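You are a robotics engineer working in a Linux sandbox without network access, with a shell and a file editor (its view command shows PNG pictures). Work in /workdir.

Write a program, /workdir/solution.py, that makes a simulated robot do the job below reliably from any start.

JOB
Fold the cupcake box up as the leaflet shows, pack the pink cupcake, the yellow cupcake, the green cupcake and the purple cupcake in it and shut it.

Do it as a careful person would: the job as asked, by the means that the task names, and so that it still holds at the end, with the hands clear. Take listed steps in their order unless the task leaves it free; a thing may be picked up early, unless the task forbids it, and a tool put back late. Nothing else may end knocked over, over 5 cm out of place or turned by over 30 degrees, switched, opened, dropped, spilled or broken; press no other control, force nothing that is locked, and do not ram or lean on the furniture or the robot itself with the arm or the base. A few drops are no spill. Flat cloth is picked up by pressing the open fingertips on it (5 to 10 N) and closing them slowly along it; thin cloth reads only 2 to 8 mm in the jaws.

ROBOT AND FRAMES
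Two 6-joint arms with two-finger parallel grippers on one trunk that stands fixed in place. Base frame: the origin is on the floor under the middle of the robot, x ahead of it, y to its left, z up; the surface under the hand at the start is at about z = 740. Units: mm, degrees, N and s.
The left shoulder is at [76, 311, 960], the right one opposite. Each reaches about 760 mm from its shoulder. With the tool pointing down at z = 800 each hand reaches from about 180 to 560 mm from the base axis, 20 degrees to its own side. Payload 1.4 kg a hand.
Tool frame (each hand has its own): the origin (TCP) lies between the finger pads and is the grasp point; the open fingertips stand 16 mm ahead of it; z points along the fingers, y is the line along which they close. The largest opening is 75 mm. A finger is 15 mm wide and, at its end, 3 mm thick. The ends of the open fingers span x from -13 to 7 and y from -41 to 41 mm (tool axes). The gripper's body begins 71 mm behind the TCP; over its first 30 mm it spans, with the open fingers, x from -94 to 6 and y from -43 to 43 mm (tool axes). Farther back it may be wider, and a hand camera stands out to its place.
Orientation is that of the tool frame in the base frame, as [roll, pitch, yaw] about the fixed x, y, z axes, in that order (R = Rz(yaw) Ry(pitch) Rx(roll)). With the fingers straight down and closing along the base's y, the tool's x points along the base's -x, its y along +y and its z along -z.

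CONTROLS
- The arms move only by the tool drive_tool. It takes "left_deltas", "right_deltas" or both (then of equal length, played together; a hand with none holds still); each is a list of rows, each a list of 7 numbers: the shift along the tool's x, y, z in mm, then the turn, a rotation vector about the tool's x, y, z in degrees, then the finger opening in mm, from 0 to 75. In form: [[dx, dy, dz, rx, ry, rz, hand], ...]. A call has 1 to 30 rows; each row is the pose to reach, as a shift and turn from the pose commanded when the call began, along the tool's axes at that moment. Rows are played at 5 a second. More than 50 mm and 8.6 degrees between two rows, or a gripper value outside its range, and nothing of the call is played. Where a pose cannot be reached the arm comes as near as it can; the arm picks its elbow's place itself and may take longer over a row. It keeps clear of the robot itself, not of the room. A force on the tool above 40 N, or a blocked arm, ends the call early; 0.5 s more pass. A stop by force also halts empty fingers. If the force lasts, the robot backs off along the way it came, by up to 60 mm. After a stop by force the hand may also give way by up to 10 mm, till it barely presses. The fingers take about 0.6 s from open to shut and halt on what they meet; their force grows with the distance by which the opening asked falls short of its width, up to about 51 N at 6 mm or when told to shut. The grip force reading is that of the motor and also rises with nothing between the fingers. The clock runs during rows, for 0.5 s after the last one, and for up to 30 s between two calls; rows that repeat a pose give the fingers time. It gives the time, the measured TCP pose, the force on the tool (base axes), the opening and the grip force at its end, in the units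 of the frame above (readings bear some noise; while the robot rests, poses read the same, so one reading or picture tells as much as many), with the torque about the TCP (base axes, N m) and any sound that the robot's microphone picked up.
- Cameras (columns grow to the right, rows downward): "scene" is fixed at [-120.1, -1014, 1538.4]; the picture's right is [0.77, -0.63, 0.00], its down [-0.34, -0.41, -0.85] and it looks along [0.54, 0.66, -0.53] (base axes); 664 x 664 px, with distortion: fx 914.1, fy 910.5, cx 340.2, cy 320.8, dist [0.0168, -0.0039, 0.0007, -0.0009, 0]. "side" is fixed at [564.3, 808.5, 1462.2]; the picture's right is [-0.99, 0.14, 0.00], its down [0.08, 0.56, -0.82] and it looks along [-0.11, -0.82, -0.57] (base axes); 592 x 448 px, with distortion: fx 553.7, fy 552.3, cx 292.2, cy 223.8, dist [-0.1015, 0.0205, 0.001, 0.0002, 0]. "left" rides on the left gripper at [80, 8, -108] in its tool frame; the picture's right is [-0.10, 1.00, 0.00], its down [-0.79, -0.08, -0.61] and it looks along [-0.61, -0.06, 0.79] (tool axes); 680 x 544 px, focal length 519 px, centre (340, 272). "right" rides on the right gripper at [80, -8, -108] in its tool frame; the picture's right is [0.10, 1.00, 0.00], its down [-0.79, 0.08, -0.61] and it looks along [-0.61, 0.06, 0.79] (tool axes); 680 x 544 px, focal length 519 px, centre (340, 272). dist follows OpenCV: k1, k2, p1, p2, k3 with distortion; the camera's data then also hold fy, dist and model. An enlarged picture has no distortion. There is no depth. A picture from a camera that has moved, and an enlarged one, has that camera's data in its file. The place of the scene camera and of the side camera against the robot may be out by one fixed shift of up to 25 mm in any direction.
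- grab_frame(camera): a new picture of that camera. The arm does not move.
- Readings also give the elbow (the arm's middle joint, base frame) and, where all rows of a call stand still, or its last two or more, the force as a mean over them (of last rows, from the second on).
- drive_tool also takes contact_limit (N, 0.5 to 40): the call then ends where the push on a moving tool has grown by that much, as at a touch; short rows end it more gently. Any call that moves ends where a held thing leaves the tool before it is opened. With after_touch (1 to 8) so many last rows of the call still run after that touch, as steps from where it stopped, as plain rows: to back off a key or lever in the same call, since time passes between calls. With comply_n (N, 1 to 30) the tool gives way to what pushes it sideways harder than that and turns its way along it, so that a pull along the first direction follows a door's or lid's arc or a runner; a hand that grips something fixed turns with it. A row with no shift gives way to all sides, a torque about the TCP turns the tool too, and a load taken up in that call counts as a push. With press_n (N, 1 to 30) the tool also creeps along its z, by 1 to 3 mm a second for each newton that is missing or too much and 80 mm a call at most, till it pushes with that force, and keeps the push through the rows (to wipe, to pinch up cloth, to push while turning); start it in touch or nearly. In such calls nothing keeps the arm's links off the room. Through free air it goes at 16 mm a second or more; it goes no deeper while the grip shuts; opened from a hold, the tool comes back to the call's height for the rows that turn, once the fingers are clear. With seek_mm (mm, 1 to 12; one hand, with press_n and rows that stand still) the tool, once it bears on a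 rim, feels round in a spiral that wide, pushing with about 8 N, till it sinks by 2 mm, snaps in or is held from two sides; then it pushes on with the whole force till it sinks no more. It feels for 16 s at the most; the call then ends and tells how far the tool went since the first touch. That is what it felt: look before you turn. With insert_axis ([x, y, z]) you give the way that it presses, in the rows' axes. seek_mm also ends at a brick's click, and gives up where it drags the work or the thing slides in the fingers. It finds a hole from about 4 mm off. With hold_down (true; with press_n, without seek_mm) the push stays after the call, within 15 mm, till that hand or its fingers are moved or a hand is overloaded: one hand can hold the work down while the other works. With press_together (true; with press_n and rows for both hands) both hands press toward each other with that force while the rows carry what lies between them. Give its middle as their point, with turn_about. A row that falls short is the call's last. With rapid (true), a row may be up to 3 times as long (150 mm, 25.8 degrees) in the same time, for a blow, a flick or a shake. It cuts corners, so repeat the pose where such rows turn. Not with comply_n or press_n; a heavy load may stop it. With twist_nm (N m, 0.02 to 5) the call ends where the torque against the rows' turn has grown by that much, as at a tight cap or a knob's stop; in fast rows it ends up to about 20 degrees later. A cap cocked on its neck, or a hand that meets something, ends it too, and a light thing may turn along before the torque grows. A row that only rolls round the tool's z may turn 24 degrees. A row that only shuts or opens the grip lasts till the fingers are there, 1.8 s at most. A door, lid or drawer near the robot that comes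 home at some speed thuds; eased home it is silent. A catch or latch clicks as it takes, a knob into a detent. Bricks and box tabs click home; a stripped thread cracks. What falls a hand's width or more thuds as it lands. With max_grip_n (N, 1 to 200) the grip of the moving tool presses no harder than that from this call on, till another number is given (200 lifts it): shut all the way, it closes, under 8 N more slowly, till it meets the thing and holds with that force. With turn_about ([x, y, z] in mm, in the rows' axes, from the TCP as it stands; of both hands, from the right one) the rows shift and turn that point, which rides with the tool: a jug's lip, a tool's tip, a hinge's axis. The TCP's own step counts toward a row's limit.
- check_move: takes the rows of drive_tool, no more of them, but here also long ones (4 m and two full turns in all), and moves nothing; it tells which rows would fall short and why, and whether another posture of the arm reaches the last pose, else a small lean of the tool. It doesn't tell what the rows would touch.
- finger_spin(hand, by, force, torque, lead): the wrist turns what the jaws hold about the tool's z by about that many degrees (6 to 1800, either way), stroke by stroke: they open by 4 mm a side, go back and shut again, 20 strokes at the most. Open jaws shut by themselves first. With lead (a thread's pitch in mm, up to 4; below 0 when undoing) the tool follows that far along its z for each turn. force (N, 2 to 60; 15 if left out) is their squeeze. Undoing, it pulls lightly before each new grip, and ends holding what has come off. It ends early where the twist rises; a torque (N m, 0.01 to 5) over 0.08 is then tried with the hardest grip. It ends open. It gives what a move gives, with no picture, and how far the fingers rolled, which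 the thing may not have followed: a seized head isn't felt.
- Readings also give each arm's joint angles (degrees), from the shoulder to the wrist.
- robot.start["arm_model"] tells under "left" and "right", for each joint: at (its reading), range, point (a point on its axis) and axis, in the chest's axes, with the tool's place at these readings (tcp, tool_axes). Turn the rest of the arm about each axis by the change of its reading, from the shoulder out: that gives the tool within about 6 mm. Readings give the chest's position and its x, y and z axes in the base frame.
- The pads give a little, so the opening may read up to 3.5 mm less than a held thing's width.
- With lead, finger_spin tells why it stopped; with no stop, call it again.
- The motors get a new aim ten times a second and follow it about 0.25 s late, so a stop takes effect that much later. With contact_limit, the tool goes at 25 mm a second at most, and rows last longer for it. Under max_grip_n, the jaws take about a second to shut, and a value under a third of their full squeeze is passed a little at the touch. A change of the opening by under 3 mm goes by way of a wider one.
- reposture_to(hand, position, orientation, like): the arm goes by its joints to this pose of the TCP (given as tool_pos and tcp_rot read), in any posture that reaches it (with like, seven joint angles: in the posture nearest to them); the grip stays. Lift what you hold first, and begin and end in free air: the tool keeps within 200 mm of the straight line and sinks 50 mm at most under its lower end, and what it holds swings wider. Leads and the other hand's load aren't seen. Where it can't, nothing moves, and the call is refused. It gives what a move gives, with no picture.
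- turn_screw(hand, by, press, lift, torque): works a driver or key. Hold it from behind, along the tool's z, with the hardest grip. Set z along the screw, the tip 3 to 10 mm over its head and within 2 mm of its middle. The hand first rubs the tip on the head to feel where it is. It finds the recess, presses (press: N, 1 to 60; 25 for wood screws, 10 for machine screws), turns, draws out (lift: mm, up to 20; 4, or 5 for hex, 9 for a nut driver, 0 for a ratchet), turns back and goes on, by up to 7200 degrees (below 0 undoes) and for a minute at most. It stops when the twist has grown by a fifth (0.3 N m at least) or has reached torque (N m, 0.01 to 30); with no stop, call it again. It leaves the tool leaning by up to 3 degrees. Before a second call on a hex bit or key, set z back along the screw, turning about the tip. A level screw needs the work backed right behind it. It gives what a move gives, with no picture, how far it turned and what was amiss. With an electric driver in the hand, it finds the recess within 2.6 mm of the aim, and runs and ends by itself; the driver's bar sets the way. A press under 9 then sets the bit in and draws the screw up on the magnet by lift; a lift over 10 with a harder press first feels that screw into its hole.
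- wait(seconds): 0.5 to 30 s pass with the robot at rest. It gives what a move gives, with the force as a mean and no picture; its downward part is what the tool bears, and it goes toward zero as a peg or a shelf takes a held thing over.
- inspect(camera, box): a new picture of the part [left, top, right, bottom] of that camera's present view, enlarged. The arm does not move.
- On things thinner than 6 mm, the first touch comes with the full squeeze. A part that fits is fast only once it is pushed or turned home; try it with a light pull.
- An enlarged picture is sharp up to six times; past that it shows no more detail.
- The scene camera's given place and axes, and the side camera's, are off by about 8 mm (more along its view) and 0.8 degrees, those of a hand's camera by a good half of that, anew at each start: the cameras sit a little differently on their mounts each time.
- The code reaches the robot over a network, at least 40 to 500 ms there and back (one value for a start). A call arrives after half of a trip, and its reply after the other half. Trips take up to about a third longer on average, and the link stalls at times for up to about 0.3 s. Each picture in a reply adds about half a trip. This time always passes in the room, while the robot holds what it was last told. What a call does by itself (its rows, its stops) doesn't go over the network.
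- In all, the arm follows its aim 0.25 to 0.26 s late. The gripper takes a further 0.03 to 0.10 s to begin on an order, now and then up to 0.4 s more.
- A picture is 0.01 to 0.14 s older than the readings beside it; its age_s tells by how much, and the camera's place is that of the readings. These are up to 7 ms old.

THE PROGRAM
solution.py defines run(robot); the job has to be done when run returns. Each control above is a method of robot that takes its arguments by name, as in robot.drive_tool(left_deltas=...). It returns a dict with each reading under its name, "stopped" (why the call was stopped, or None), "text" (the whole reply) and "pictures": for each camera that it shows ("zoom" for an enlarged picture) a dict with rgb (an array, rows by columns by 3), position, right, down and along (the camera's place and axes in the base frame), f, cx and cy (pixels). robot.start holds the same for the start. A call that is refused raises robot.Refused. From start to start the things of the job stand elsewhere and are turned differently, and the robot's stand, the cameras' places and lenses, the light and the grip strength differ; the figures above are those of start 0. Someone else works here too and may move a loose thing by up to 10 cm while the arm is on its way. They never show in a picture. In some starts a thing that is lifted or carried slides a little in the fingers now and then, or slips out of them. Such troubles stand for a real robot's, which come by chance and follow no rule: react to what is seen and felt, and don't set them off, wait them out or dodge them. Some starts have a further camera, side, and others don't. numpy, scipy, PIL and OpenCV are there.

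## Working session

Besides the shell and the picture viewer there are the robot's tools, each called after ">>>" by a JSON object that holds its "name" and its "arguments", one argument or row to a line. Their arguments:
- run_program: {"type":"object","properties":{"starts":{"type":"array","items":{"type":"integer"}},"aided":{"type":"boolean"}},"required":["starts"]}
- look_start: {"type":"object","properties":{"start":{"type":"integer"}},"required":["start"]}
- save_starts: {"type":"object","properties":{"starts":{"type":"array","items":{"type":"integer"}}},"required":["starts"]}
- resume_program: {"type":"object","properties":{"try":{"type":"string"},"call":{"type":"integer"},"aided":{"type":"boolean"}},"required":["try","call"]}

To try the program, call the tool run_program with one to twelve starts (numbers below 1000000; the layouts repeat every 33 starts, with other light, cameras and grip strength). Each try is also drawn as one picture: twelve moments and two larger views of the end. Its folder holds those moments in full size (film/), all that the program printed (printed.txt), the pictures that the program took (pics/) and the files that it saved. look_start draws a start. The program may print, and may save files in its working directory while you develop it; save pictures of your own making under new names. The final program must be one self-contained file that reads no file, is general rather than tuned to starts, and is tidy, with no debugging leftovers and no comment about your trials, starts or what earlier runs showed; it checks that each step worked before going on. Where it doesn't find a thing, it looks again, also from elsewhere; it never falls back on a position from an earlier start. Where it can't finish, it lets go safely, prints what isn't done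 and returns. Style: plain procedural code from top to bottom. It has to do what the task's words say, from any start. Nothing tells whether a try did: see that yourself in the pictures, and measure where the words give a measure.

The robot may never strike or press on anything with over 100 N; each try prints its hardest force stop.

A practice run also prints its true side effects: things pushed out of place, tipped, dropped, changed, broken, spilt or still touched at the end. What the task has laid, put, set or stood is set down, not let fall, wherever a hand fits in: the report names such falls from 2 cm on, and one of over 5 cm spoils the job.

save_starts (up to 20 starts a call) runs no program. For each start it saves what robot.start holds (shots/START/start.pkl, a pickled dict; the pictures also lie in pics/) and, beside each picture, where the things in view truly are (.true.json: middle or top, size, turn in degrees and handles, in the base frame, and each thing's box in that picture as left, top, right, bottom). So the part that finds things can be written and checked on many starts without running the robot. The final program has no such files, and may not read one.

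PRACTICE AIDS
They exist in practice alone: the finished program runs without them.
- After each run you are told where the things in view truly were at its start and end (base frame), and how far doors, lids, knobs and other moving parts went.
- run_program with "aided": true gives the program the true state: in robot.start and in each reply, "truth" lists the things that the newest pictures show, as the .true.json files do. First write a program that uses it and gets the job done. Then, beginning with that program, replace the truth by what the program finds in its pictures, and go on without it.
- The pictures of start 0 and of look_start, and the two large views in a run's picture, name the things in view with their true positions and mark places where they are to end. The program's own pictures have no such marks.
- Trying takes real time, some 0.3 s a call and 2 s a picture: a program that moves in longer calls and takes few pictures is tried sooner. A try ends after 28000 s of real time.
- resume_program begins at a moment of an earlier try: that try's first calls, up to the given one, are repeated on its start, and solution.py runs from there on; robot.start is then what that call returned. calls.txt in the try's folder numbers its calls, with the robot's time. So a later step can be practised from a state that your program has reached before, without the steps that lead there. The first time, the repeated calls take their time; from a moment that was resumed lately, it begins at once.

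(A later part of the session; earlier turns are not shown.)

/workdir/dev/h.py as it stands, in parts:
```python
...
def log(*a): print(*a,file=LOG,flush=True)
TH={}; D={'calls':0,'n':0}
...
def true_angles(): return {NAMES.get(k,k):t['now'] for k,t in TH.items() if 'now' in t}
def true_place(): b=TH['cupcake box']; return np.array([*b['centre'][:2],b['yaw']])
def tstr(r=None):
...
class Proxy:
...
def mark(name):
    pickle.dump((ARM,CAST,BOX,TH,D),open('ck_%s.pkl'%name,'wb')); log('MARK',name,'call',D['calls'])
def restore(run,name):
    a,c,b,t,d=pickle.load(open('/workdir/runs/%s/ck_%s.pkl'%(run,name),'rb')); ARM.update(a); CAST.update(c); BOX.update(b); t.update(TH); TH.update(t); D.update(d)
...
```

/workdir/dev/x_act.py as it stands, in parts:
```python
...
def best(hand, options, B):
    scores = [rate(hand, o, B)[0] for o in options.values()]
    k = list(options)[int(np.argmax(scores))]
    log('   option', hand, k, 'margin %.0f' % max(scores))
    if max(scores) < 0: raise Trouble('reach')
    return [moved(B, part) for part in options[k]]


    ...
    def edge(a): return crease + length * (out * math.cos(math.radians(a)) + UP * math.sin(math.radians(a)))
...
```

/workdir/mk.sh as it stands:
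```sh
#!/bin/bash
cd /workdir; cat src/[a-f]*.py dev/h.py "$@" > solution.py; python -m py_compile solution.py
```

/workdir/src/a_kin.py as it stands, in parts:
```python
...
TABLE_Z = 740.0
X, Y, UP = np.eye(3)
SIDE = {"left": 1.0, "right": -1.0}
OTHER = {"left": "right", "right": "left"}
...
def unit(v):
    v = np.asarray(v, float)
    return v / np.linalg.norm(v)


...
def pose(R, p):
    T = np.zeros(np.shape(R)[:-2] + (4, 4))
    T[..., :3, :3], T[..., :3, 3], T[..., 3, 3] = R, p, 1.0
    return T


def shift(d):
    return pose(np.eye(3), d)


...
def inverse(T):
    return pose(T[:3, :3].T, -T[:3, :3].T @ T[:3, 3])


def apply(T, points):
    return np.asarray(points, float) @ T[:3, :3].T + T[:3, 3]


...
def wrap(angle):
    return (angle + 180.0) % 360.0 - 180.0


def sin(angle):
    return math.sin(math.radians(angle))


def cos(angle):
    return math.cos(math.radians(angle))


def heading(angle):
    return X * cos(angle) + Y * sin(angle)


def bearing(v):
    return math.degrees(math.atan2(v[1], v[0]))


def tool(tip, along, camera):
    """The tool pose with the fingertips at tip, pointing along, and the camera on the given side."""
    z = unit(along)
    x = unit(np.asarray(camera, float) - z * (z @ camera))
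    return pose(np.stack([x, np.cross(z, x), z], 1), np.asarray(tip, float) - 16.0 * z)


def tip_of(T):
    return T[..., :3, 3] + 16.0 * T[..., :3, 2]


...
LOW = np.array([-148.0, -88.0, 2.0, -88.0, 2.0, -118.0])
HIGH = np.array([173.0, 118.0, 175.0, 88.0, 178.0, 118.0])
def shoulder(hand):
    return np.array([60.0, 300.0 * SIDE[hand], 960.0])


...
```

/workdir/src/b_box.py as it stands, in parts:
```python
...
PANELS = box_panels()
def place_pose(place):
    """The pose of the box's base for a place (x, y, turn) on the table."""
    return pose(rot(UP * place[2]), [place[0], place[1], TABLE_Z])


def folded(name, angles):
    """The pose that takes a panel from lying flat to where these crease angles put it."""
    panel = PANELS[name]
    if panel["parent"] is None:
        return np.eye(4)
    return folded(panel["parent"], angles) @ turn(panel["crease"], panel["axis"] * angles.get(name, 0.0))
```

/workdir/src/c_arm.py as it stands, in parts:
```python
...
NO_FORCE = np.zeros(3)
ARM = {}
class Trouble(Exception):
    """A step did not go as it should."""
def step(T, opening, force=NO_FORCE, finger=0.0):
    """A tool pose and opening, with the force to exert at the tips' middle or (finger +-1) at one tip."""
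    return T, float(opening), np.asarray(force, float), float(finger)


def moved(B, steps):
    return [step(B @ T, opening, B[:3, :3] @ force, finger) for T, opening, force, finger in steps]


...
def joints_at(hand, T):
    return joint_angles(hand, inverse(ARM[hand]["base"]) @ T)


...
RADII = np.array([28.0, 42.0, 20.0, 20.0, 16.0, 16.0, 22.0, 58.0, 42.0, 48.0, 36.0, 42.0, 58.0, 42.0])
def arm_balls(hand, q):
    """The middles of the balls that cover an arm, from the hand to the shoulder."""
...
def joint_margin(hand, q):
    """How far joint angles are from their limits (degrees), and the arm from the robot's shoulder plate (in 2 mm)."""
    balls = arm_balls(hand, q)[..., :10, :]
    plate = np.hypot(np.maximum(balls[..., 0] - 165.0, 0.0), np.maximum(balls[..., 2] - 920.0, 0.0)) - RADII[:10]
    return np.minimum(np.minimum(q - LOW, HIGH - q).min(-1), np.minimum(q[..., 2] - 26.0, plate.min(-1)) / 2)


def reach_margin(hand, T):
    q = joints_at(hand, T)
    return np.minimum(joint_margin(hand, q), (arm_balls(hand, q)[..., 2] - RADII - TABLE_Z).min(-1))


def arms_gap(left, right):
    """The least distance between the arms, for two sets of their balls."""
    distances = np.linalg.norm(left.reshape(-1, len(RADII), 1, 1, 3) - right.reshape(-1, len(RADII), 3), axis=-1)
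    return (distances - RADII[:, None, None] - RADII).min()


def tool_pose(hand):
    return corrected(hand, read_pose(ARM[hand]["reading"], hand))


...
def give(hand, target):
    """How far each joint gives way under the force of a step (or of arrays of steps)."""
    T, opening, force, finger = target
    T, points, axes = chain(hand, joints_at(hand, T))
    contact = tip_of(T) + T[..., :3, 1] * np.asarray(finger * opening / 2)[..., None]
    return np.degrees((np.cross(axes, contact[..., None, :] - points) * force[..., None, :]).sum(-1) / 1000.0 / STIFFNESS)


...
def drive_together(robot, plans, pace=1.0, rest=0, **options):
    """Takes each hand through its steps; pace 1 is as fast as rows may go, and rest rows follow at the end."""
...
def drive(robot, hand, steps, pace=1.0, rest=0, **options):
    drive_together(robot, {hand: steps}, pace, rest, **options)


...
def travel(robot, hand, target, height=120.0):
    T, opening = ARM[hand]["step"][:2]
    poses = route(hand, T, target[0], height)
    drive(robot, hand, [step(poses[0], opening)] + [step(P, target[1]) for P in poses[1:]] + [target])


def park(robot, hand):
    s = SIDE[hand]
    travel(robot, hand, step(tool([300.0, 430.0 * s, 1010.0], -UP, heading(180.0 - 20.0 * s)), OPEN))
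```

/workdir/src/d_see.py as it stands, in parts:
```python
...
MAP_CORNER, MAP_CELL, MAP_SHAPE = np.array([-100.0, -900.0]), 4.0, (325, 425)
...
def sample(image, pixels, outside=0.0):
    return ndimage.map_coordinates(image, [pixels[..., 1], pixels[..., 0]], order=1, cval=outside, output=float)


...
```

View /workdir/pics/leaf.png

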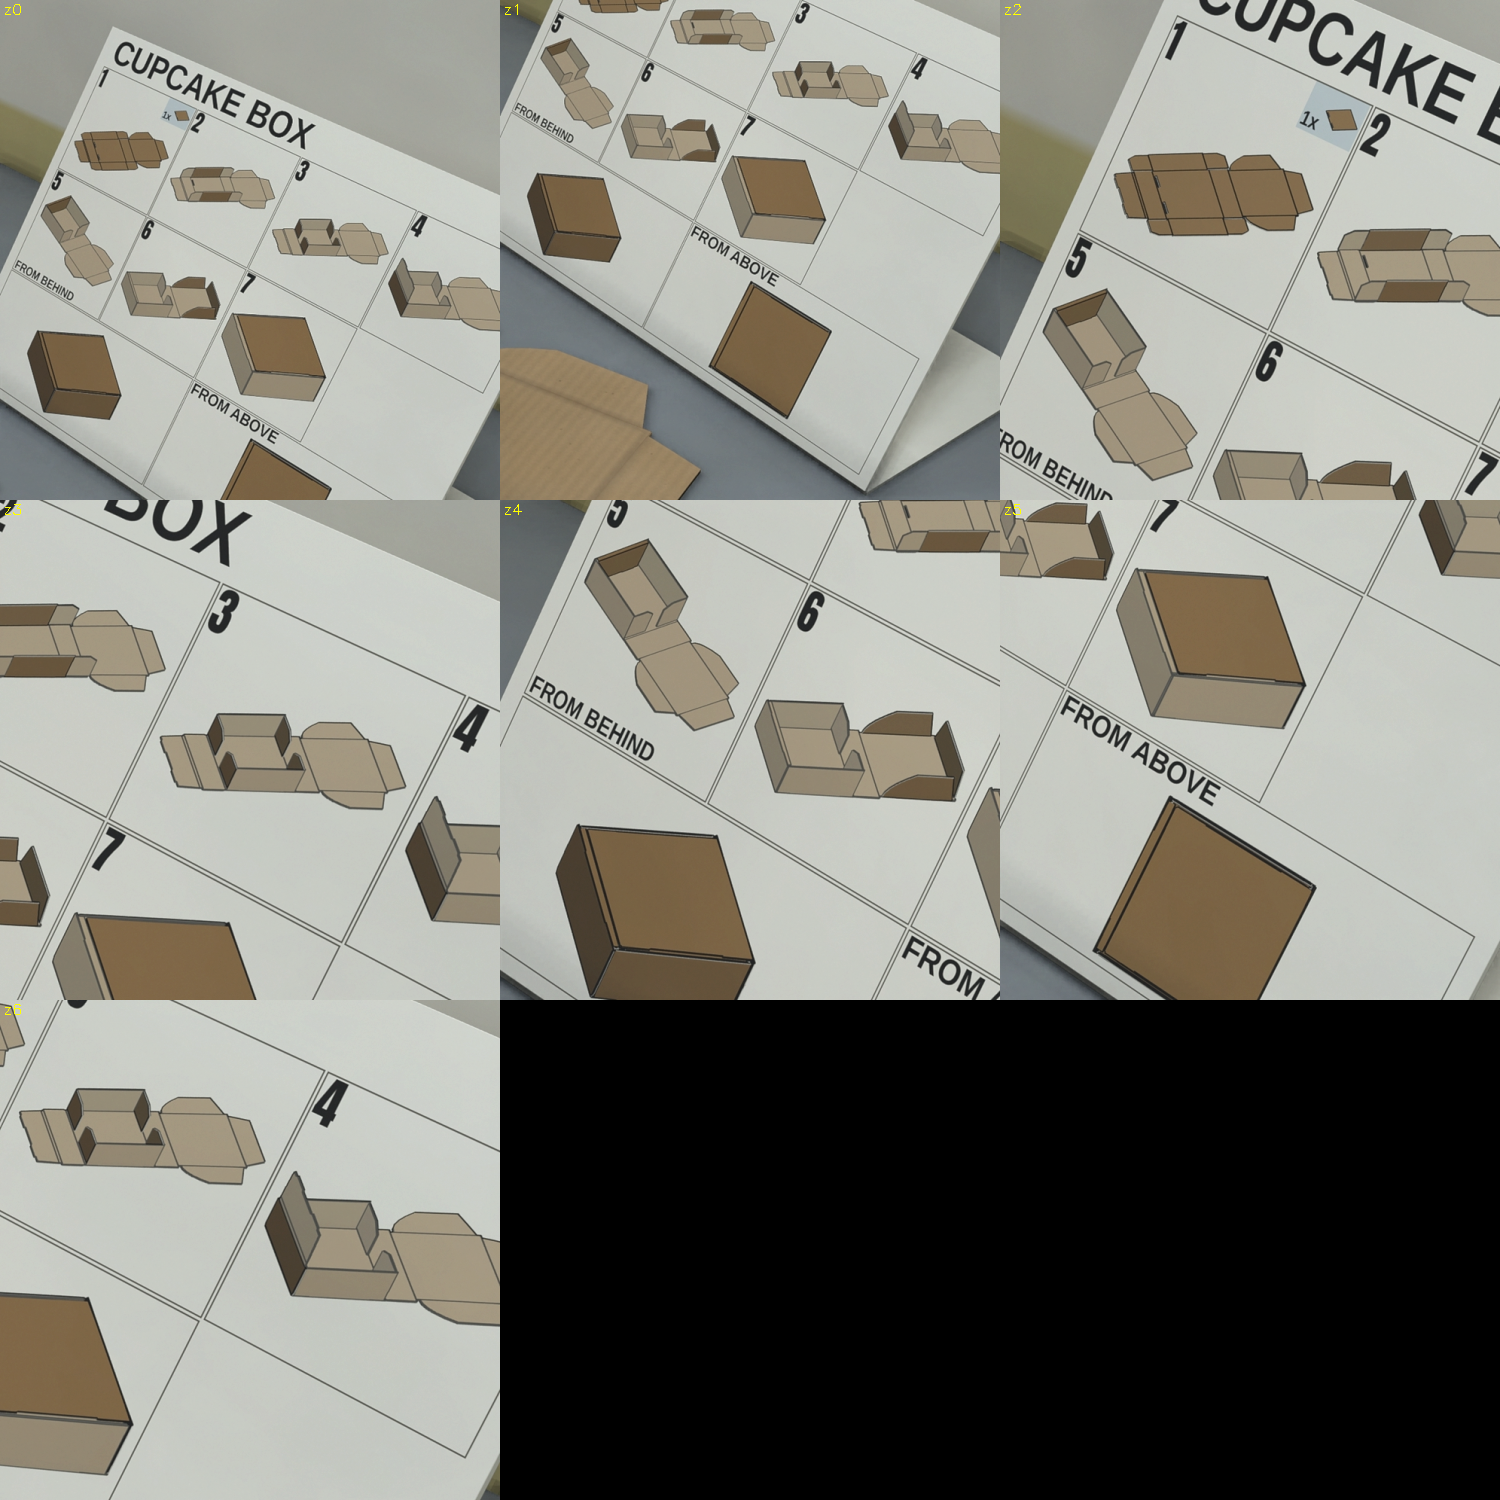

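View /workdir/pics/top.png

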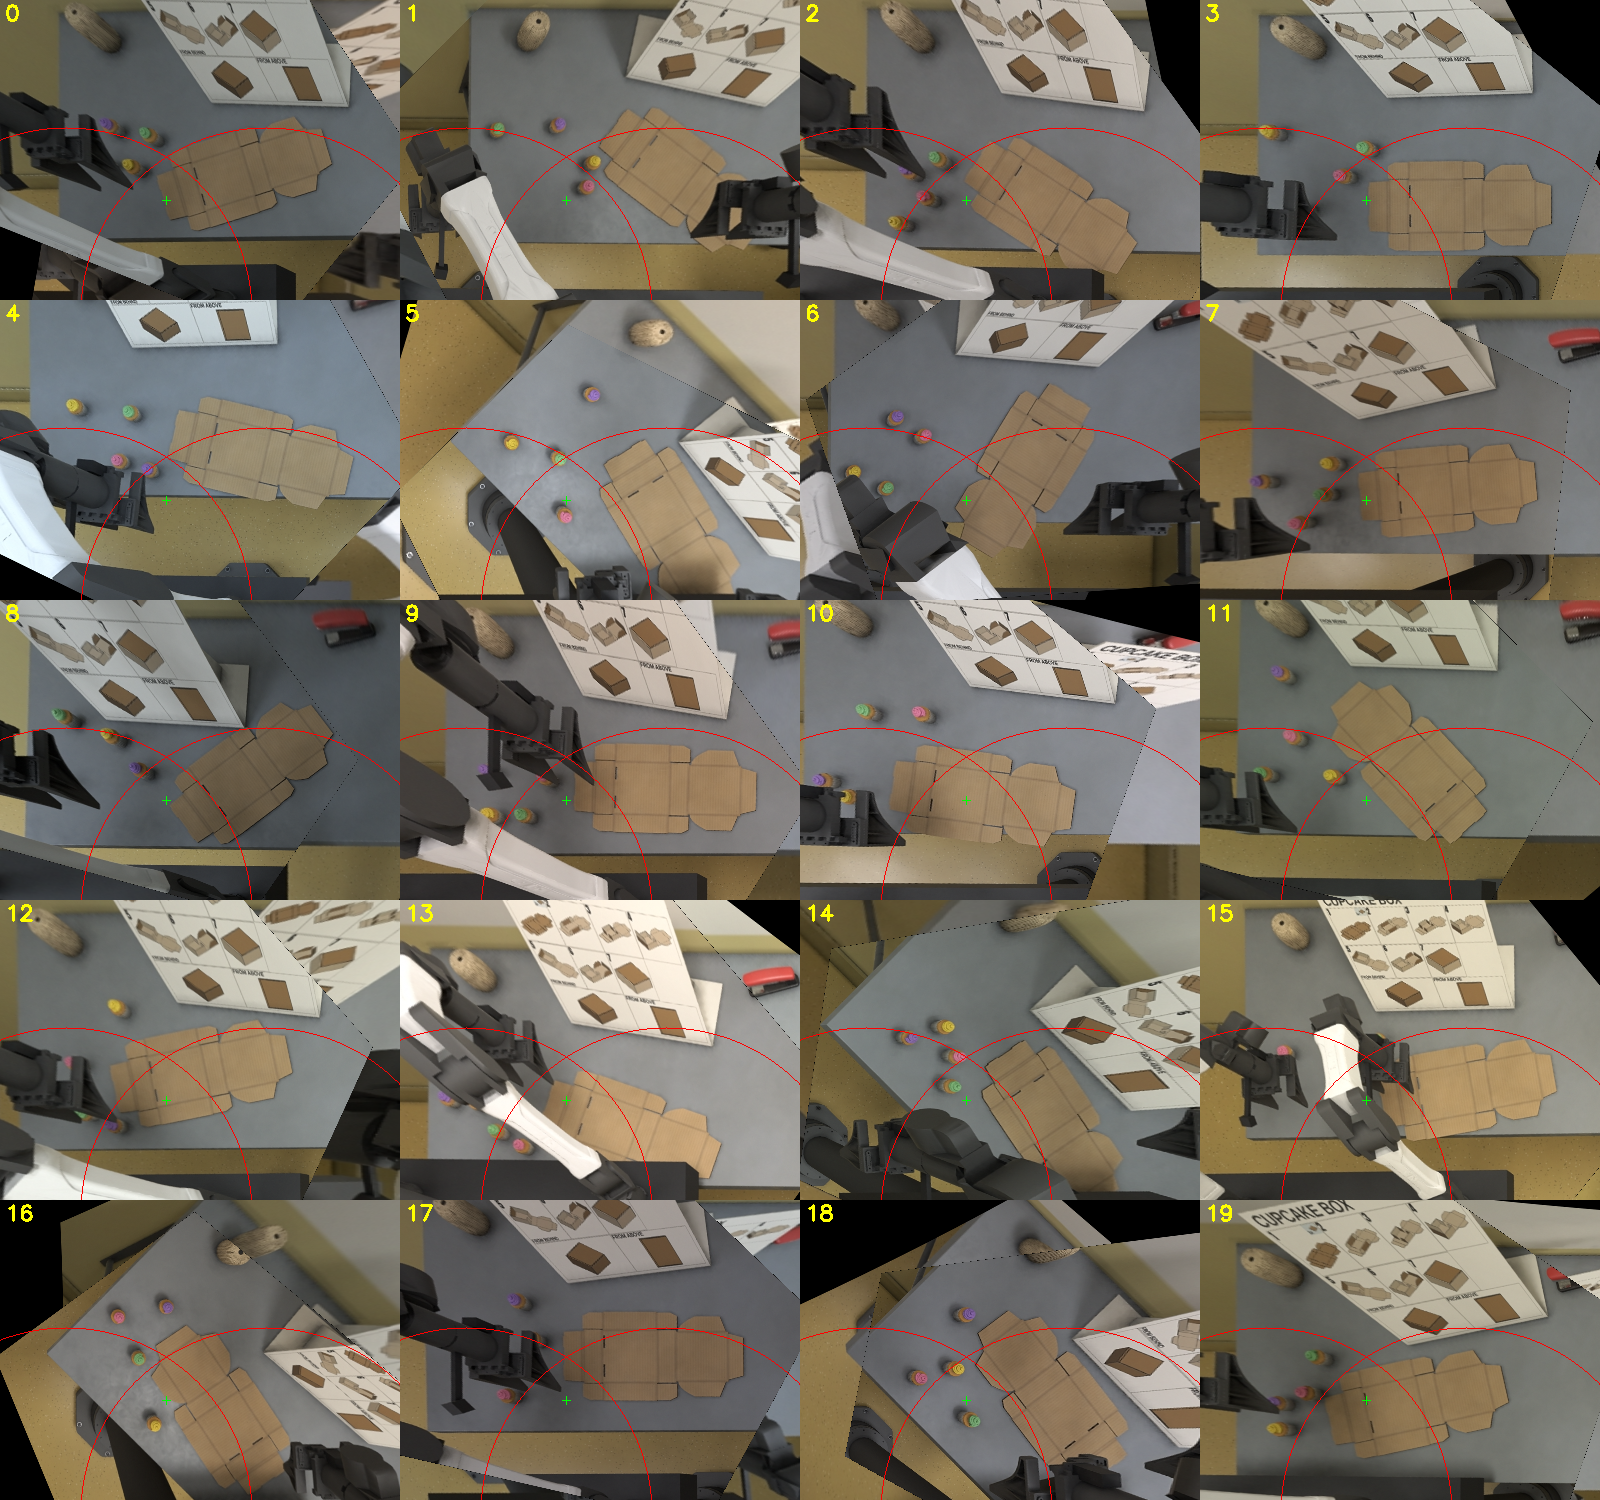

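```bash
cd /workdir; cat src/d_see.py; ls runs | tail -5; cat runs/042_start10/log.txt | cut -c1-220
```

```text
# ---------------------------------------------------------------- pictures

CARD_COLOUR = np.array([0.47, 0.18])  # log(R/B) and log(R/G), against the grey table
CAST = {}


def view_of(picture, camera):
    """A picture without distortion, with its colours measured against grey, and its camera's true pose."""
    K = np.array([[picture["f"], 0, picture["cx"] - 0.5], [0, picture.get("fy", picture["f"]), picture["cy"] - 0.5], [0, 0, 1.0]])
    rgb = picture["rgb"]
    if picture.get("dist") is not None:
        rgb = cv2.undistort(rgb, K, np.asarray(picture["dist"], float))
    rgb = cv2.GaussianBlur(rgb.astype(np.float32), (0, 0), 0.8) + 2.0
    view = {"K": K, "C": camera_pose(picture), "value": rgb.mean(-1), "seen": np.ones(rgb.shape[:2], bool), "rgb": rgb}
    if camera in ARM:
        arm = ARM[camera]
        view["read"] = view["C"] @ inverse(arm["given mount"])
        view["C"] = corrected(camera, view["read"]) @ arm["mount"]
        if arm["fingers"] is not None:
            view["seen"] = ~arm["fingers"]
    colour = np.log(rgb[..., :1] / rgb[..., [2, 1]])
    if camera not in CAST:
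        middle = cv2.warpPerspective(np.ones((100, 150), np.uint8), table_homography(view, (300, -450), 4.0), rgb.shape[1::-1])
        grey = (np.abs(colour) < [0.27, 0.16]).all(-1) & (view["value"] > 75) & (view["value"] < 200)
        grey = grey & (middle > 0) if (grey & (middle > 0)).sum() > 1500 else grey
        CAST[camera] = np.median(colour[grey], axis=0) if grey.any() else np.zeros(2)
    view["colour"] = colour - CAST[camera].astype(np.float32)
    warm, red = view["colour"][..., 0], view["colour"][..., 1]
    view["card"] = (warm > 0.3) & (warm < 0.72) & (np.abs(red - 0.4 * warm) < 0.04) & (view["value"] > 35)
    return view


def grab(robot, camera):
    return view_of(robot.grab_frame(camera=camera)["pictures"][camera], camera)


def project(view, points, C=None):
    local = apply(inverse(view["C"] if C is None else C), points) @ view["K"].T
    return local[..., :2] / np.maximum(local[..., 2:], 1.0)


def table_homography(view, corner, cell, height=0.0):
    """Takes a map's column (along y) and row (along x) to the picture's pixels."""
    to_world = np.array([[0, cell, corner[0]], [cell, 0, corner[1]], [0, 0, TABLE_Z + height], [0, 0, 1.0]])
    return view["K"] @ inverse(view["C"])[:3] @ to_world


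MAP_CORNER, MAP_CELL, MAP_SHAPE = np.array([-100.0, -900.0]), 4.0, (325, 425)


def from_above(view, image, height=0.0):
    """An image of this view drawn on the map of the table; zero where the camera does not see."""
    H = table_homography(view, MAP_CORNER, MAP_CELL, height)
    rows, columns = np.indices(MAP_SHAPE)
    ahead = H[2, 0] * columns + H[2, 1] * rows + H[2, 2] > 50.0
    return ahead * cv2.warpPerspective(image.astype(np.float32) * view["seen"], H, MAP_SHAPE[::-1],
                                       flags=cv2.INTER_LINEAR | cv2.WARP_INVERSE_MAP)


def sample(image, pixels, outside=0.0):
    return ndimage.map_coordinates(image, [pixels[..., 1], pixels[..., 0]], order=1, cval=outside, output=float)


def find_blank(views, near=None, radius=60.0, turns=range(-180, 180, 4)):
    """The place where the flat blank's outline best fits the card in these views, and how well (1 at most)."""
    evidence = sum(from_above(v, 2.0 * v["card"] - (v["value"] > 65), CARD) for v in views)
    evidence = np.clip(evidence, -1, 1).astype(np.float32)
    allowed = np.ones(MAP_SHAPE, bool)
    if near is not None:
        allowed = np.linalg.norm(np.indices(MAP_SHAPE).transpose(1, 2, 0) * MAP_CELL + MAP_CORNER - near[:2], axis=-1) < radius
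    best = (-1.0, None)
    for angle in turns:
        shape = np.zeros((191, 191), np.uint8)
        for panel in PANELS.values():
            cells = (panel["outline"] @ rot(UP * angle).T)[:, 1::-1] / MAP_CELL + 95
            cv2.fillPoly(shape, [np.round(cells * 16).astype(np.int32)], 1, shift=4)
        inner = shape - cv2.erode(shape, np.ones((13, 13), np.uint8)) * 0.7
        template = (inner - (cv2.dilate(shape, np.ones((11, 11), np.uint8)) - shape)).astype(np.float32)
        score = cv2.filter2D(evidence, -1, template, borderType=cv2.BORDER_CONSTANT) * allowed / np.abs(template).sum()
        cell = np.unravel_index(score.argmax(), MAP_SHAPE)
        if score[cell] > best[0]:
            best = (score[cell], np.array([*(MAP_CORNER + MAP_CELL * np.array(cell)), angle]))
    return best[1], best[0]


def panel_edges(panel, spacing=4.0):
    """Points along a flat panel's outline, and the way out at each."""
    points, normals = [], []
    for a, b in zip(panel["outline"], np.roll(panel["outline"], -1, 0)):
        length = np.linalg.norm(b - a)
        for along in np.arange(3.0, length - 2.5, spacing) if length > 9 else []:
            points.append(a + (b - a) * along / length)
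            normals.append(np.cross(b - a, UP) / length)
    return np.array(points).reshape(-1, 3), np.array(normals).reshape(-1, 3)


EDGES = {name: panel_edges(panel) for name, panel in PANELS.items()}


def silhouette(view, place, angles):
    mask = np.zeros(view["value"].shape, np.uint8)
    for name, panel in PANELS.items():
        corners = np.vstack([panel["outline"] + UP * CARD / 2, panel["outline"] - UP * CARD / 2])
        pixels = project(view, apply(place_pose(place) @ folded(name, angles), corners))
        cv2.fillConvexPoly(mask, cv2.convexHull(np.round(np.clip(pixels, -3000, 3000) * 16).astype(np.int32)), 1, shift=4)
    return mask


def outline_matches(view, place, angles, reach):
    """Points of the box's silhouette, each with the pixel, within reach, where card gives way to table."""
    mask = silhouette(view, place, angles)
    warmth = view["rgb"][..., 0] - view["rgb"][..., 2]
    span = np.arange(-reach - 3, reach + 3.1, 0.5)
    matches, expected = {}, 0
    for name, (points, normals) in EDGES.items():
        T = place_pose(place) @ folded(name, angles)
        pixels = project(view, apply(T, points))
        along = project(view, apply(T, points + np.cross(UP, normals))) - pixels
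        across = along[:, ::-1] * [1, -1] / np.maximum(np.linalg.norm(along, axis=1, keepdims=True), 1e-6)
        across *= np.where(sample(mask, pixels + 7 * across) > sample(mask, pixels - 7 * across), -1, 1)[:, None]
        outward = ((project(view, apply(T, points + UP)) - pixels) * across).sum(1)
        points = points + np.sign(outward)[:, None] * UP * CARD / 2
        pixels = project(view, apply(T, points))
        line = pixels[:, None] + span[None, :, None] * across[:, None]
        free = (sample(mask, pixels[:, None] + np.linspace(3, max(reach, 9), 4)[None, :, None] * across[:, None]).max(1) < 0.5)
        free &= sample(view["seen"], line[:, ::4]).min(1) > 0.99
        if not free.any():
            continue
        line, points, pixels, across = line[free], points[free], pixels[free], across[free]
        profile = sample(warmth, line)
        fall = (profile[:, :-4] - profile[:, 4:])[:, 4:-4]
        fall *= (sample(view["card"], line)[:, :-12] > 0.5) & (sample(view["colour"][..., 0], line)[:, 12:] < 0.25)
        peak = np.clip(fall.argmax(1), 1, fall.shape[1] - 2)
        before, top, after = (fall[np.arange(len(peak)), peak + i] for i in (-1, 0, 1))
        offset = span[6:-6][peak] + np.clip(0.25 * (before - after) / np.minimum(before - 2 * top + after, -1e-6), -0.25, 0.25)
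        good = top > 7
        matches[name] = (points[good], (pixels + offset[:, None] * across)[good], across[good])
        expected += free.sum()
    return matches, expected


def outline_errors(view, matches, place, angles, C):
    B = place_pose(place)
    return np.concatenate([np.zeros(0)] + [((project(view, apply(B @ folded(name, angles), points), C) - pixels) * across).sum(1)
                                           for name, (points, pixels, across) in matches.items()])


def fit_camera(view, place):
    """Moves the view's camera till the flat blank fits its picture. Returns the matches, or None if it does not fit."""
    for reach in (30, 18, 9, 5, 3):
        matches, expected = outline_matches(view, place, {}, reach)

        def errors(x):
            C = view["C"] @ pose(rot(x[:3]), x[3:])
            return np.r_[outline_errors(view, matches, place, {}, C), x[:3] * 0.5, x[3:] * 0.1]

        fit = least_squares(errors, np.zeros(6), loss="cauchy", f_scale=max(reach / 8, 0.6))
        view["C"] = view["C"] @ pose(rot(fit.x[:3]), fit.x[3:])
    close = (np.abs(fit.fun[:-6]) < 1.0).sum()
    return matches if close > max(70, 0.55 * expected) else None


def find_fingers(views):
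    """The mask of a hand's own open fingers, dark in all its views, and the pixels of their tips."""
    relative = np.max([v["value"] / np.median(v["value"][:180]) for v in views], axis=0)
    dark = ndimage.binary_opening(relative < 0.62, iterations=2)
    mask, tips = np.zeros(dark.shape, np.uint8), []
    for left, right in ((0, 340), (340, 680)):
        labels = ndimage.label(dark[110:420, left:right])[0]
        if not labels.any():
            return None, None
        rows, columns = np.nonzero(labels == np.bincount(labels.ravel())[1:].argmax() + 1)
        pixels = np.stack([columns + left, rows + 110], 1)
        cv2.fillConvexPoly(mask, cv2.convexHull(np.vstack([pixels, [[left * 2, 420]]]).astype(np.int32)), 1)
        tips.append([pixels[rows <= rows.min() + 3, 0].mean(), rows.min() + 109.5])
    mask[410:] = 1
    return ndimage.binary_dilation(mask, iterations=5), np.array(tips)


def calibrate(sightings, tips, place):
    """Fits each arm's joint offsets, base and camera mount, and the blank's place, to fitted views of the blank."""
    spread = np.array([2.0] * 6 + [0.4] * 3 + [3.5] * 3 + [0.5] * 3 + [8.0, 8.0, 4.0])

    def errors(x):
        out = [x[:36]]
        for hand, values in zip(SIDE, x[:36].reshape(2, 18) * spread):
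            arm = ARM[hand]
            arm["offsets"] = values[:6]
            arm["mount"] = arm["given mount"] @ pose(rot(values[6:9]), values[9:12])
            arm["base"] = shift(values[15:]) @ turn(shoulder(hand), values[12:15])
            for view, seen_from in sightings[hand]:
                T = place_pose(place + x[36:]) @ seen_from @ inverse(arm["mount"])
                model = corrected(hand, view["read"])
                out += [(tip_of(T) - tip_of(model)) / 1.5, rot_vector(T[:3, :3] @ model[:3, :3].T) / 0.35]
            if tips[hand] is not None:
                pixels = project(sightings[hand][0][0], [[6.5, -39.0, 16.0], [6.5, 39.0, 16.0]], arm["mount"])
                out.append((pixels - tips[hand]).ravel() / 2.0)
        return np.concatenate(out)

    x = least_squares(errors, np.zeros(39), loss="soft_l1", f_scale=2.0, max_nfev=25).x
    errors(x)
    return place + x[36:]


def viewpoints(hand, target, distance):
    """Reachable tool poses whose camera sees the target above the fingers."""
    poses = []
    for angle in range(-180, 180, 20):
        for pitch in (-20, 0, 20):
            for roll in (-25, 0, 25):
                T = pose(rot(UP * angle) @ rot(X * roll) @ rot(Y * pitch) @ tool(NO_FORCE, -UP, X)[:3, :3], NO_FORCE)
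                poses.append(shift(target - apply(T @ ARM[hand]["mount"], distance * unit([0.0, -0.27, 1.0]))) @ T)
    poses = np.array(poses)
    return poses[reach_margin(hand, poses) > 8.0]
039_start10
040_start10
041_start10
042_start10
043_start10
   option left (-20, 1) (-80, 28, -1) [12. 12. 19.]
hold t110 r [-106.    3.    1.] e [ 3.  4. -3.] F [  3.  -1. -16.] w0 box(403,-60,741,154 t0) 
edge t118 l [130. -11.  -3.] e [ -2. -11.  -6.] F [-10.   2.  -4.] w0 
lift t120 l [130.  -9.  16.] e [-2. -9. -7.] F [-6.  2.  0.] w0 box(404,-60,747,154 t4) B=2 rs=2 ls=4 
lift t122 l [125. -10.  53.] e [ -1. -10. -10.] F [-7.  1.  2.] w0 box(406,-61,760,154 t14) B=4 rs=5 ls=14 
lift t123 l [116. -10.  89.] e [  1. -10. -12.] F [-7.  2. -0.] w0 box(410,-63,774,154 t25) B=7 rs=6 ls=24 
lift t125 l [ 95. -11. 137.] e [  5. -10. -14.] F [-4.  1. -2.] w0 box(420,-68,792,154 t41) B=13 rs=7 ls=40 
off t128 l [150.  -2.  53.] e [ 2. -2. -1.] F [-1. -0.  1.] w0 box(404,-60,748,154 t5) B=1 rs=1 F=1 ls=5 
free t130 box(404,-59,742,155 t0) ls=12 
MARK l1 call 49
   option right (10, -1) margin 18
(17, 130)
thumb t141 r [-95.   5.   2.] e [ 2.  5. -4.] F [  1.   2. -25.] w74 box(404,-59,741,155 t0) lw=1 
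sq t142 r [-93.   3.   6.] e [-0.  4. -5.] F [  1.   0. -25.] w62 box(402,-59,741,155 t0) ls=22 
sq t144 r [-79.   4.   7.] e [ 0.  4. -6.] F [ -0.  -0. -24.] w40 box(403,-59,741,155 t0) ls=14 
sq t146 r [-66.   4.   2.] e [ 1.  4. -6.] F [  2.   1. -24.] w13 box(404,-59,741,155 t0) 
undo t149 r [-99.   2.  76.] e [-0.  2. -5.] F [-2. -2.  1.] w74 box(403,-59,741,155 t0) 
MARK s1 call 56
   option right (20, -1) (40, 28, -1) [ 1. 20.  1.]
hold t155 l [111.   5.   1.] e [ 3.  5. -3.] F [ -0.   1. -15.] w0 box(403,-59,742,155 t0) rs=-0 
grip t160 r [-77.   0.  32.] e [-0.  0. -4.] F [0. 0. 1.] w0 
lift t161 r [-72.  -0.  53.] e [-1. -0. -3.] F [3. 2. 1.] w0 
lift t163 r [-54.  -0.  91.] e [-1. -0. -2.] F [1. 0. 1.] w0 
lift t165 r [-10.  -2. 134.] e [-2. -2. -2.] F [0. 2. 0.] w0 
free t166 
off t169 r [-95.   0.  93.] e [ 1.  0. -3.] F [-1. -1.  1.] w74 
MARK t1 call 65
   option left (-10, 1) margin 8
(16, 130)
thumb t182 l [108.  -3.   1.] e [10. -3. -6.] F [  0.  -1. -22.] w75 box(403,-59,741,155 t0) 
sq t184 l [99. -2.  6.] e [ 7. -3. -5.] F [ -1.  -1. -22.] w65 box(403,-58,741,155 t0) F=0 
sq t186 l [83. -2.  7.] e [ 4. -4. -6.] F [ -1.  -1. -23.] w44 box(402,-57,741,155 t0) 
sq t188 l [66. -3.  1.] e [ 3. -4. -6.] F [  0.  -1. -22.] w13 box(400,-56,741,155 t0) 
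undo t192 l [96.  3. 77.] e [ 2.  1. -3.] F [0. 1. 0.] w75 box(401,-56,741,155 t0) 
MARK s2 call 73
```

```bash
cd /workdir
cat > src/e_plan.py <<'E'


# ---------------------------------------------------------------- choosing where and how to work

# A motion is a list of phases, a phase a list of steps, all in the frame of the box's base.
# A task is a list of the motions that one hand could do, or two such lists: the worker's and the helper's.

BOX = {"place": None, "angles": {}}
MAP = {}
GOOD = 8.0


def map_value(name, points):
    return sample(MAP[name], ((points[..., :2] - MAP_CORNER) / MAP_CELL)[..., ::-1], -50.0)


def stacked(motions):
    rows = [[s for phase in motion for s in phase] for motion in motions]
    return [np.array([[s[i] for s in row] for row in rows]) for i in range(4)]


def ease(hand, stack, B):
    """For each motion, how far it stays from all that limits the arm, and the balls of the arm along it."""
    T, force = B @ stack[0], stack[2] @ B[:3, :3].T
    q = joints_at(hand, T)
    margin = np.minimum(q - LOW, HIGH - q).min((-1, -2))
    margin = np.minimum(margin, (q[..., 2].min(-1) - 26.0) / 2)
    balls = np.zeros((len(q), 2 * q.shape[1], len(RADII), 3))
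    near = margin > 0
    if near.any():
        q, bend = q[near], give(hand, (T[near], stack[1][near], force[near], stack[3][near]))
        q = np.concatenate([q, q + bend - ARM[hand]["offsets"]], 1)
        balls[near] = arm_balls(hand, q)
        true = balls[near][:, :T.shape[1]]
        room = np.minimum(true[..., 2] - TABLE_Z, map_value("tall", true) + 0.4 * (true[..., 2] - TABLE_Z) - 20.0) - RADII
        strain = np.abs(bend).max((-1, -2))
        margin[near] = np.min([joint_margin(hand, q).min(-1), room.min((-1, -2)), 3.0 * (18.0 - strain)], axis=0).clip(max=16.0) - 0.1 * strain
    return margin, balls


def best_way(stacks, B, workers):
    """The margin, the worker and the motion of each hand that suit a task best with the box at B."""
    best = (-99.0, None, None)
    for worker in workers:
        margin, balls = ease(worker, stacks[0], B)
        if len(stacks) == 1 or margin.max() <= max(best[0], 0.0):
            best = max(best, (margin.max() - 50.0 * (len(stacks) - 1), worker, [margin.argmax()]), key=lambda way: way[0])
            continue
        other, other_balls = ease(OTHER[worker], stacks[1], B)
        for i in np.argsort(-margin)[:6]:
            for j in np.argsort(-other):
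                if min(margin[i], other[j]) <= max(best[0], 0.0):
                    break
                gap = arms_gap(balls[i, ::2], other_balls[j, ::2]) / 3.0 - 10.0
                best = max(best, (min(margin[i], other[j], gap), worker, [i, j]), key=lambda way: way[0])
    return best


def box_points(angles, names=PANELS):
    return np.vstack([apply(folded(name, angles), PANELS[name]["outline"]) for name in names])


def box_room(places, angles, resting):
    """For each place, how far the box is from other things and the resting points from the table's edge."""
    B = np.array([place_pose(place) for place in places])

    def at(points):
        return points @ np.swapaxes(B[:, :3, :3], 1, 2) + B[:, None, :3, 3]

    points = at(np.vstack([box_points(angles), [[x, y, 0] for x in (-50, 0, 50) for y in range(-50, 300, 40)]]))
    return np.min([map_value("clear", points).min(1) - 15.0, points[..., 0].min(1) - 185.0,
                   map_value("table", at(np.vstack([resting, [[0, -60, 0], [0, 110, 0]]]))).min(1) - 15.0], axis=0)


def best_place(tasks, resting):
    """The nearest place, that the box can slide to, where each of these tasks is easy."""
    here = BOX["place"]
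    stacks = [[stacked(motions) for motions in task] for task in tasks]
    grid = np.mgrid[280:601:40, -420:221:40, -105:106:15].reshape(3, -1).T + [0, 0, here[2]]
    room = box_room(grid, BOX["angles"], resting)
    places = np.vstack([here, grid[room > 0]])
    costs = np.linalg.norm((places - here) * [1, 1, 3], axis=1) / 100.0 + 2.0
    costs[0] = 0.0 if box_room([here], BOX["angles"], resting)[0] > -10 else 50.0
    best = (-99.0, here)
    for i in np.argsort(costs):
        if 12.0 - costs[i] < best[0]:
            break
        merit = 12.0
        for stack in stacks:
            if merit - costs[i] > best[0] and merit > 0:
                merit = min(merit, best_way(stack, place_pose(places[i]), SIDE)[0])
        if merit > 2.0 and merit - costs[i] > best[0]:
            best = (merit - costs[i], places[i])
    return best[1]


def prepare(task, workers=SIDE):
    """The worker and the motions, in the robot's frame, for a task with the box where it is."""
    B = place_pose(BOX["place"])
    margin, worker, chosen = best_way([stacked(motions) for motions in task], B, workers)
    log("   way", worker, chosen, "margin %.0f" % margin)
    if margin < 0:
        raise Trouble("the box is out of reach")
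    return (worker, *([moved(B, phase) for phase in motions[i]] for motions, i in zip(task, chosen)))
E
cat > src/f_act.py <<'E'


# ---------------------------------------------------------------- motions at the box

GRIPS = [(slant, camera) for slant in (-25, -10, 5, 20, 35) for camera in (1, -1)]


def crease_frame(name, along=0.0):
    """A frame on a panel's crease: x is the way out when the panel lies flat, z the way that it folds."""
    panel = PANELS[name]
    frame = pose(np.stack([panel["out"], -panel["axis"], UP], 1), panel["crease"] - panel["axis"] * along)
    return folded(panel["parent"], BOX["angles"]) @ frame


def at_crease(name, along, motion):
    return [moved(crease_frame(name, along), phase) for phase in motion]


def ray(angle):
    return X * cos(angle) + UP * sin(angle)


def finger_step(point, lean, slant, camera, opening, finger, force=NO_FORCE):
    """A step, in a crease's frame, with the end of the outer (1) or inner (-1) finger's pad at the point.

    The tool leans outwards, and slants along the crease towards its camera."""
    back = ray(90.0 - lean)
    T = tool(point + back * 6.5 * abs(sin(slant)), -back * cos(slant) - Y * camera * sin(slant), Y * camera)
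    sign = finger * np.sign(T[0, 1])
    return step(shift(-sign * opening / 2 * T[:3, 1]) @ T, opening, force, sign)


def rest_after(angle):
    """About where a crease springs back to after it was folded this far."""
    return 0.56 * angle - 6.0


def fold_motion(length, angle, top, slant, camera):
    """Slips one finger under a raised flap, pinches it and turns it about its crease."""
    lean = float(np.clip(68.0 - angle, 90.0 - top, 50.0))
    back, level = ray(90.0 - lean), 90.0 - lean
    depth = min(24.0, (length * sin(angle) - 3.0 * sin(lean) - 1.0) / cos(lean))
    held = depth / cos(level - angle)

    def fork(a, opening, offset=NO_FORCE, force=0.0):
        point = length * ray(a) + 1.5 * ray(a - 90.0) - back * held * cos(level - a)
        return finger_step(point + offset, lean, slant, camera, opening, 1, -UP * force)

    def pinch(a, opening=0.0, force=0.0, off=0.0):
        return finger_step((length - held + off) * ray(a) + opening / 2 * ray(a - 90.0), 90.0 - a, slant, camera, opening, 1, -UP * force)

    rest = min(top, rest_after(top) + 10.0)
    return [[fork(angle, 45.0, X * 12.0 + back * 45.0 + UP * 20.0)],
            [fork(angle, 45.0, X * 12.0 + back * 15.0), fork(angle, 45.0, X * 12.0), fork(angle, 45.0, -X * 2.0)],
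            [fork(a, held * sin(level - a) + 1.0, force=3.0) for a in np.linspace(angle, level, 3)] + [pinch(level, force=3.0)],
            [pinch(a, force=4.0) for a in np.linspace(level, top, 6)[1:]],
            [pinch((top + rest) / 2, force=1.0), pinch(rest), pinch(rest, 30.0), pinch(rest, 30.0, off=45.0)]]


def fold_task(name, length, angle, top, along=0.0):
    return [[at_crease(name, along, fold_motion(length, angle, top, *grip)) for grip in GRIPS]]


def fold(robot, task, hold=0.0):
    hand, (above, under, close, bend, leave) = prepare(task)
    make_way(robot, hand)
    travel(robot, hand, above[0])
    drive(robot, hand, under, 0.4); say("under", hand)
    drive(robot, hand, close, 0.2, rest=3, max_grip_n=200); say("closed", hand)
    drive(robot, hand, bend, 0.6); say("bent", hand)
    hold_still(robot, hold)
    drive(robot, hand, leave, 0.6); say("left", hand)


def hold_still(robot, seconds):
    while seconds >= 0.5:
        robot.wait(seconds=min(seconds, 30.0))
        seconds -= 30.0


def make_way(robot, hand):
    if tip_of(ARM[OTHER[hand]]["step"][0])[1] * SIDE[OTHER[hand]] < 425.0:
        park(robot, OTHER[hand])


def upright(hand, point, lean=12.0):
    """A tool pose with its tips at the point, leaning towards its own shoulder."""
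    out = unit((point - shoulder(hand)) * [1, 1, 0])
    return tool(point, out * sin(lean) - UP * cos(lean), -out)
E
cat > dev/x.py <<'E'
def nowB(): return BOX['W'] @ place_pose(true_place())
def look(robot=None):
    B=nowB(); BOX['place']=np.array([B[0,3],B[1,3],bearing(B[:3,0])]); BOX['angles']=true_angles()
def say(tag,*hands):
    out=[tag,'t%.0f'%D.get('t',0)]; Bi=inverse(nowB())
    for h in hands:
        r=ARM[h]['reading']; out+=[h[0],apply(Bi,tip_of(tool_pose(h))).round(),'e',(Bi[:3,:3]@(tip_of(tool_pose(h))-tip_of(ARM[h]['step'][0]))).round(),'F',(-Bi[:3,:3]@r[h+'_wrist_force']).round(),'w%.0f'%r[h+'_opening']]
    log(*out,tstr())
def fixed_map():
    P=np.indices(MAP_SHAPE).transpose(1,2,0)*MAP_CELL+MAP_CORNER
    MAP['table']=np.minimum(P[...,0]-300,400-P[...,1])
    stand=(P[...,0]>700)&(P[...,1]<0)&(P[...,1]>-460)
    MAP['tall']=ndimage.distance_transform_edt(~stand)*4; o=stand.copy()
    for k,t in TH.items():
        if k.endswith('cupcake'): o|=np.linalg.norm(P-np.array(t.get('centre',t.get('top')))[:2],axis=-1)<24
    MAP['clear']=ndimage.distance_transform_edt(~o)*4
def drag2(robot, to, points={'left':(30,-160),'right':(-40,110)}):
    look(); a = BOX['place']; to = np.array(to, float); to[2] = a[2] + wrap(to[2] - a[2])
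    plans = {}
    for h, P in points.items():
        path = [apply(place_pose(a + (to - a) * t), [*P, 3.5]) for t in np.linspace(0, 1, 7)]
        T = [upright(h, p, 15) for p in path]; log(h, reach_margin(h, np.array(T)))
        plans[h] = [step(T[0], 0), step(T[0], 0, -UP * 7)] + [step(t, 0, -UP * 7 + 3.4 * unit(q - p)) for t, p, q in zip(T[1:], path, path[1:])] + [step(T[-1], 0), step(shift(UP * 80) @ T[-1], 0)]
        travel(robot, h, step(shift(UP * 80) @ T[0], 0))
    drive_together(robot, plans, .4); say('dragged', *points); look()
def begin(robot,run,name):
    robot=Proxy(robot); restore(run,name); fixed_map(); look(); return robot
E
cat > dev/t.py <<'E'
import sys,os; os.chdir('/tmp')
exec(''.join(open(f).read() for f in sorted(__import__('glob').glob('/workdir/src/[a-f]*.py'))+['/workdir/dev/h.py','/workdir/dev/x.py']))
LOG=sys.stdout
E
cat > dev/t3.py <<'E'
exec(open('/workdir/dev/t.py').read())
restore('042_start10','l1'); fixed_map(); look(); print(BOX['place'],[(k,t.get('centre')) for k,t in TH.items() if k.endswith('cupcake')])
import time
for nm in ('left side','right side'):
  for top in (110,125,140):
    task=fold_task(nm,53.5,12,top); t=time.time()
    p=best_place([task],box_points({},['base'])); print(nm,top,p,best_way([stacked(task[0])],place_pose(p),SIDE),'%.1f'%(time.time()-t))
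E
python dev/t3.py
```

```text
[395.2 -48.  156. ] [('pink cupcake', [633.0, 80.0, 761.0]), ('yellow cupcake', [400.0, 282.0, 761.0]), ('green cupcake', [640.0, 235.0, 761.0]), ('purple cupcake', [444.0, 352.0, 761.0])]
left side 110 [ 480. -140.   51.] (np.float64(11.956258601083638), 'right', [np.int64(7)]) 0.2
left side 125 [ 480. -220.   51.] (np.float64(13.6317773208468), 'right', [np.int64(7)]) 0.2
left side 140 [ 480. -380.   51.] (np.float64(15.736790205859373), 'right', [np.int64(7)]) 0.2
right side 110 [ 480. -100.  141.] (np.float64(15.770993591458604), 'right', [np.int64(6)]) 0.1
right side 125 [ 480. -100.  141.] (np.float64(15.765474418056094), 'right', [np.int64(6)]) 0.1
right side 140 [ 480. -100.  141.] (np.float64(7.668251075113126), 'right', [np.int64(6)]) 0.2
```

```bash
cd /workdir; cat > dev/t3.py <<'E'
exec(open('/workdir/dev/t.py').read())
restore('042_start10','l1'); fixed_map(); look(); MAP['tall'][:]=999
def show(task,title,workers=['right']):
    st=[stacked(m) for m in task]; print(title)
    for r in (330,400,470,540,610):
        out=''
        for rel in range(0,360,15):
            az=30; p=shoulder('right')+heading(az)*r; yaw=az+rel
            c=p-heading(yaw)*76
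            m=best_way(st,place_pose([c[0],c[1],yaw]),workers)[0]; out+='%3d'%m if m>0 else '  .'
        print(r,out)
print('   ',''.join('%3d'%(r//10) for r in range(0,360,15)))
for a,top in ((12,110),(12,135),(28,120),(45,120)): show(fold_task('right side',53.5,a,top),(a,top))
E
python dev/t3.py
```

```text
      0  1  3  4  6  7  9 10 12 13 15 16 18 19 21 22 24 25 27 28 30 31 33 34
(12, 110)
330   .  .  .  .  .  .  .  .  .  .  .  .  .  .  .  5 11 11 11 13 10  .  .  .
400   .  .  .  .  . 15 14 11  8  0  .  .  .  3 10 15 15 15 15 15  .  .  .  .
470   .  .  .  .  . 11 15 15 15  5  4  .  .  .  6 15 15 15 15 11  .  .  .  .
540   .  .  .  .  .  . 15 15 11  .  .  .  .  .  .  . 11 15 15  .  .  .  .  .
610   .  .  .  .  .  .  .  .  .  .  .  .  .  .  .  .  .  .  .  .  .  .  .  .
(12, 135)
330   .  .  .  .  .  .  .  .  .  .  .  .  .  .  .  .  8 11  5  .  .  .  .  .
400   .  .  .  .  . 15 14  9  1  .  .  .  .  .  .  0 15 15 15  8  .  .  .  .
470   .  .  .  .  . 11 15 15  4  .  .  .  .  .  .  .  4 15 15 11  .  .  .  .
540   .  .  .  .  .  . 15  6  .  .  .  .  .  .  .  .  .  6 15  .  .  .  .  .
610   .  .  .  .  .  .  .  .  .  .  .  .  .  .  .  .  .  .  .  .  .  .  .  .
(28, 120)
330   .  .  .  .  8 10  4  2  .  .  .  .  0  0  1 10 15 15 15  9 12  .  .  .
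400   .  .  .  . 15 15 15 15 15  9  0  .  .  .  5 15 15 15 15 15 15  .  .  .
470   .  .  .  .  . 15 15 15 15  8  .  .  .  .  .  8 15 15 15 15  .  .  .  .
540   .  .  .  .  .  . 15 15  .  .  .  .  .  .  .  .  . 15 15  .  .  .  .  .
610   .  .  .  .  .  .  .  .  .  .  .  .  .  .  .  .  .  .  .  .  .  .  .  .
(45, 120)
330   1  3  6 11 15 15 15 15 15 15 13 14  5  6 10 15 15 15 15 15 15 12 10  9
400   .  . 10 15 15 15 15 15 15 15 12  .  .  . 13 15 15 15 15 15 15 15 10  .
470   .  .  .  4 15 15 15 15 15  8  .  .  .  .  .  8 15 15 15 15 15  4  .  .
540   .  .  .  .  . 15 15 15  .  .  .  .  .  .  .  .  . 15 15 15  .  .  .  .
610   .  .  .  .  .  .  5  .  .  .  .  .  .  .  .  .  .  .  5  .  .  .  .  .
```

```bash
cd /workdir; cat > dev/e16.py <<'E'
def run(robot):
    robot=begin(robot,'042_start10','l1')
    park(robot,'left'); drag2(robot,(420,-40,112)); log(BOX['place']); mark('d3')
    for hold in (0,60,120):
        look(); fold(robot,fold_task('left side',53.5,BOX['angles']['left side'],120),hold); mark('f%d'%hold)
    hold_still(robot,60); say('later')
E
./mk.sh dev/x.py dev/e16.py
```

```text
(no output)
```

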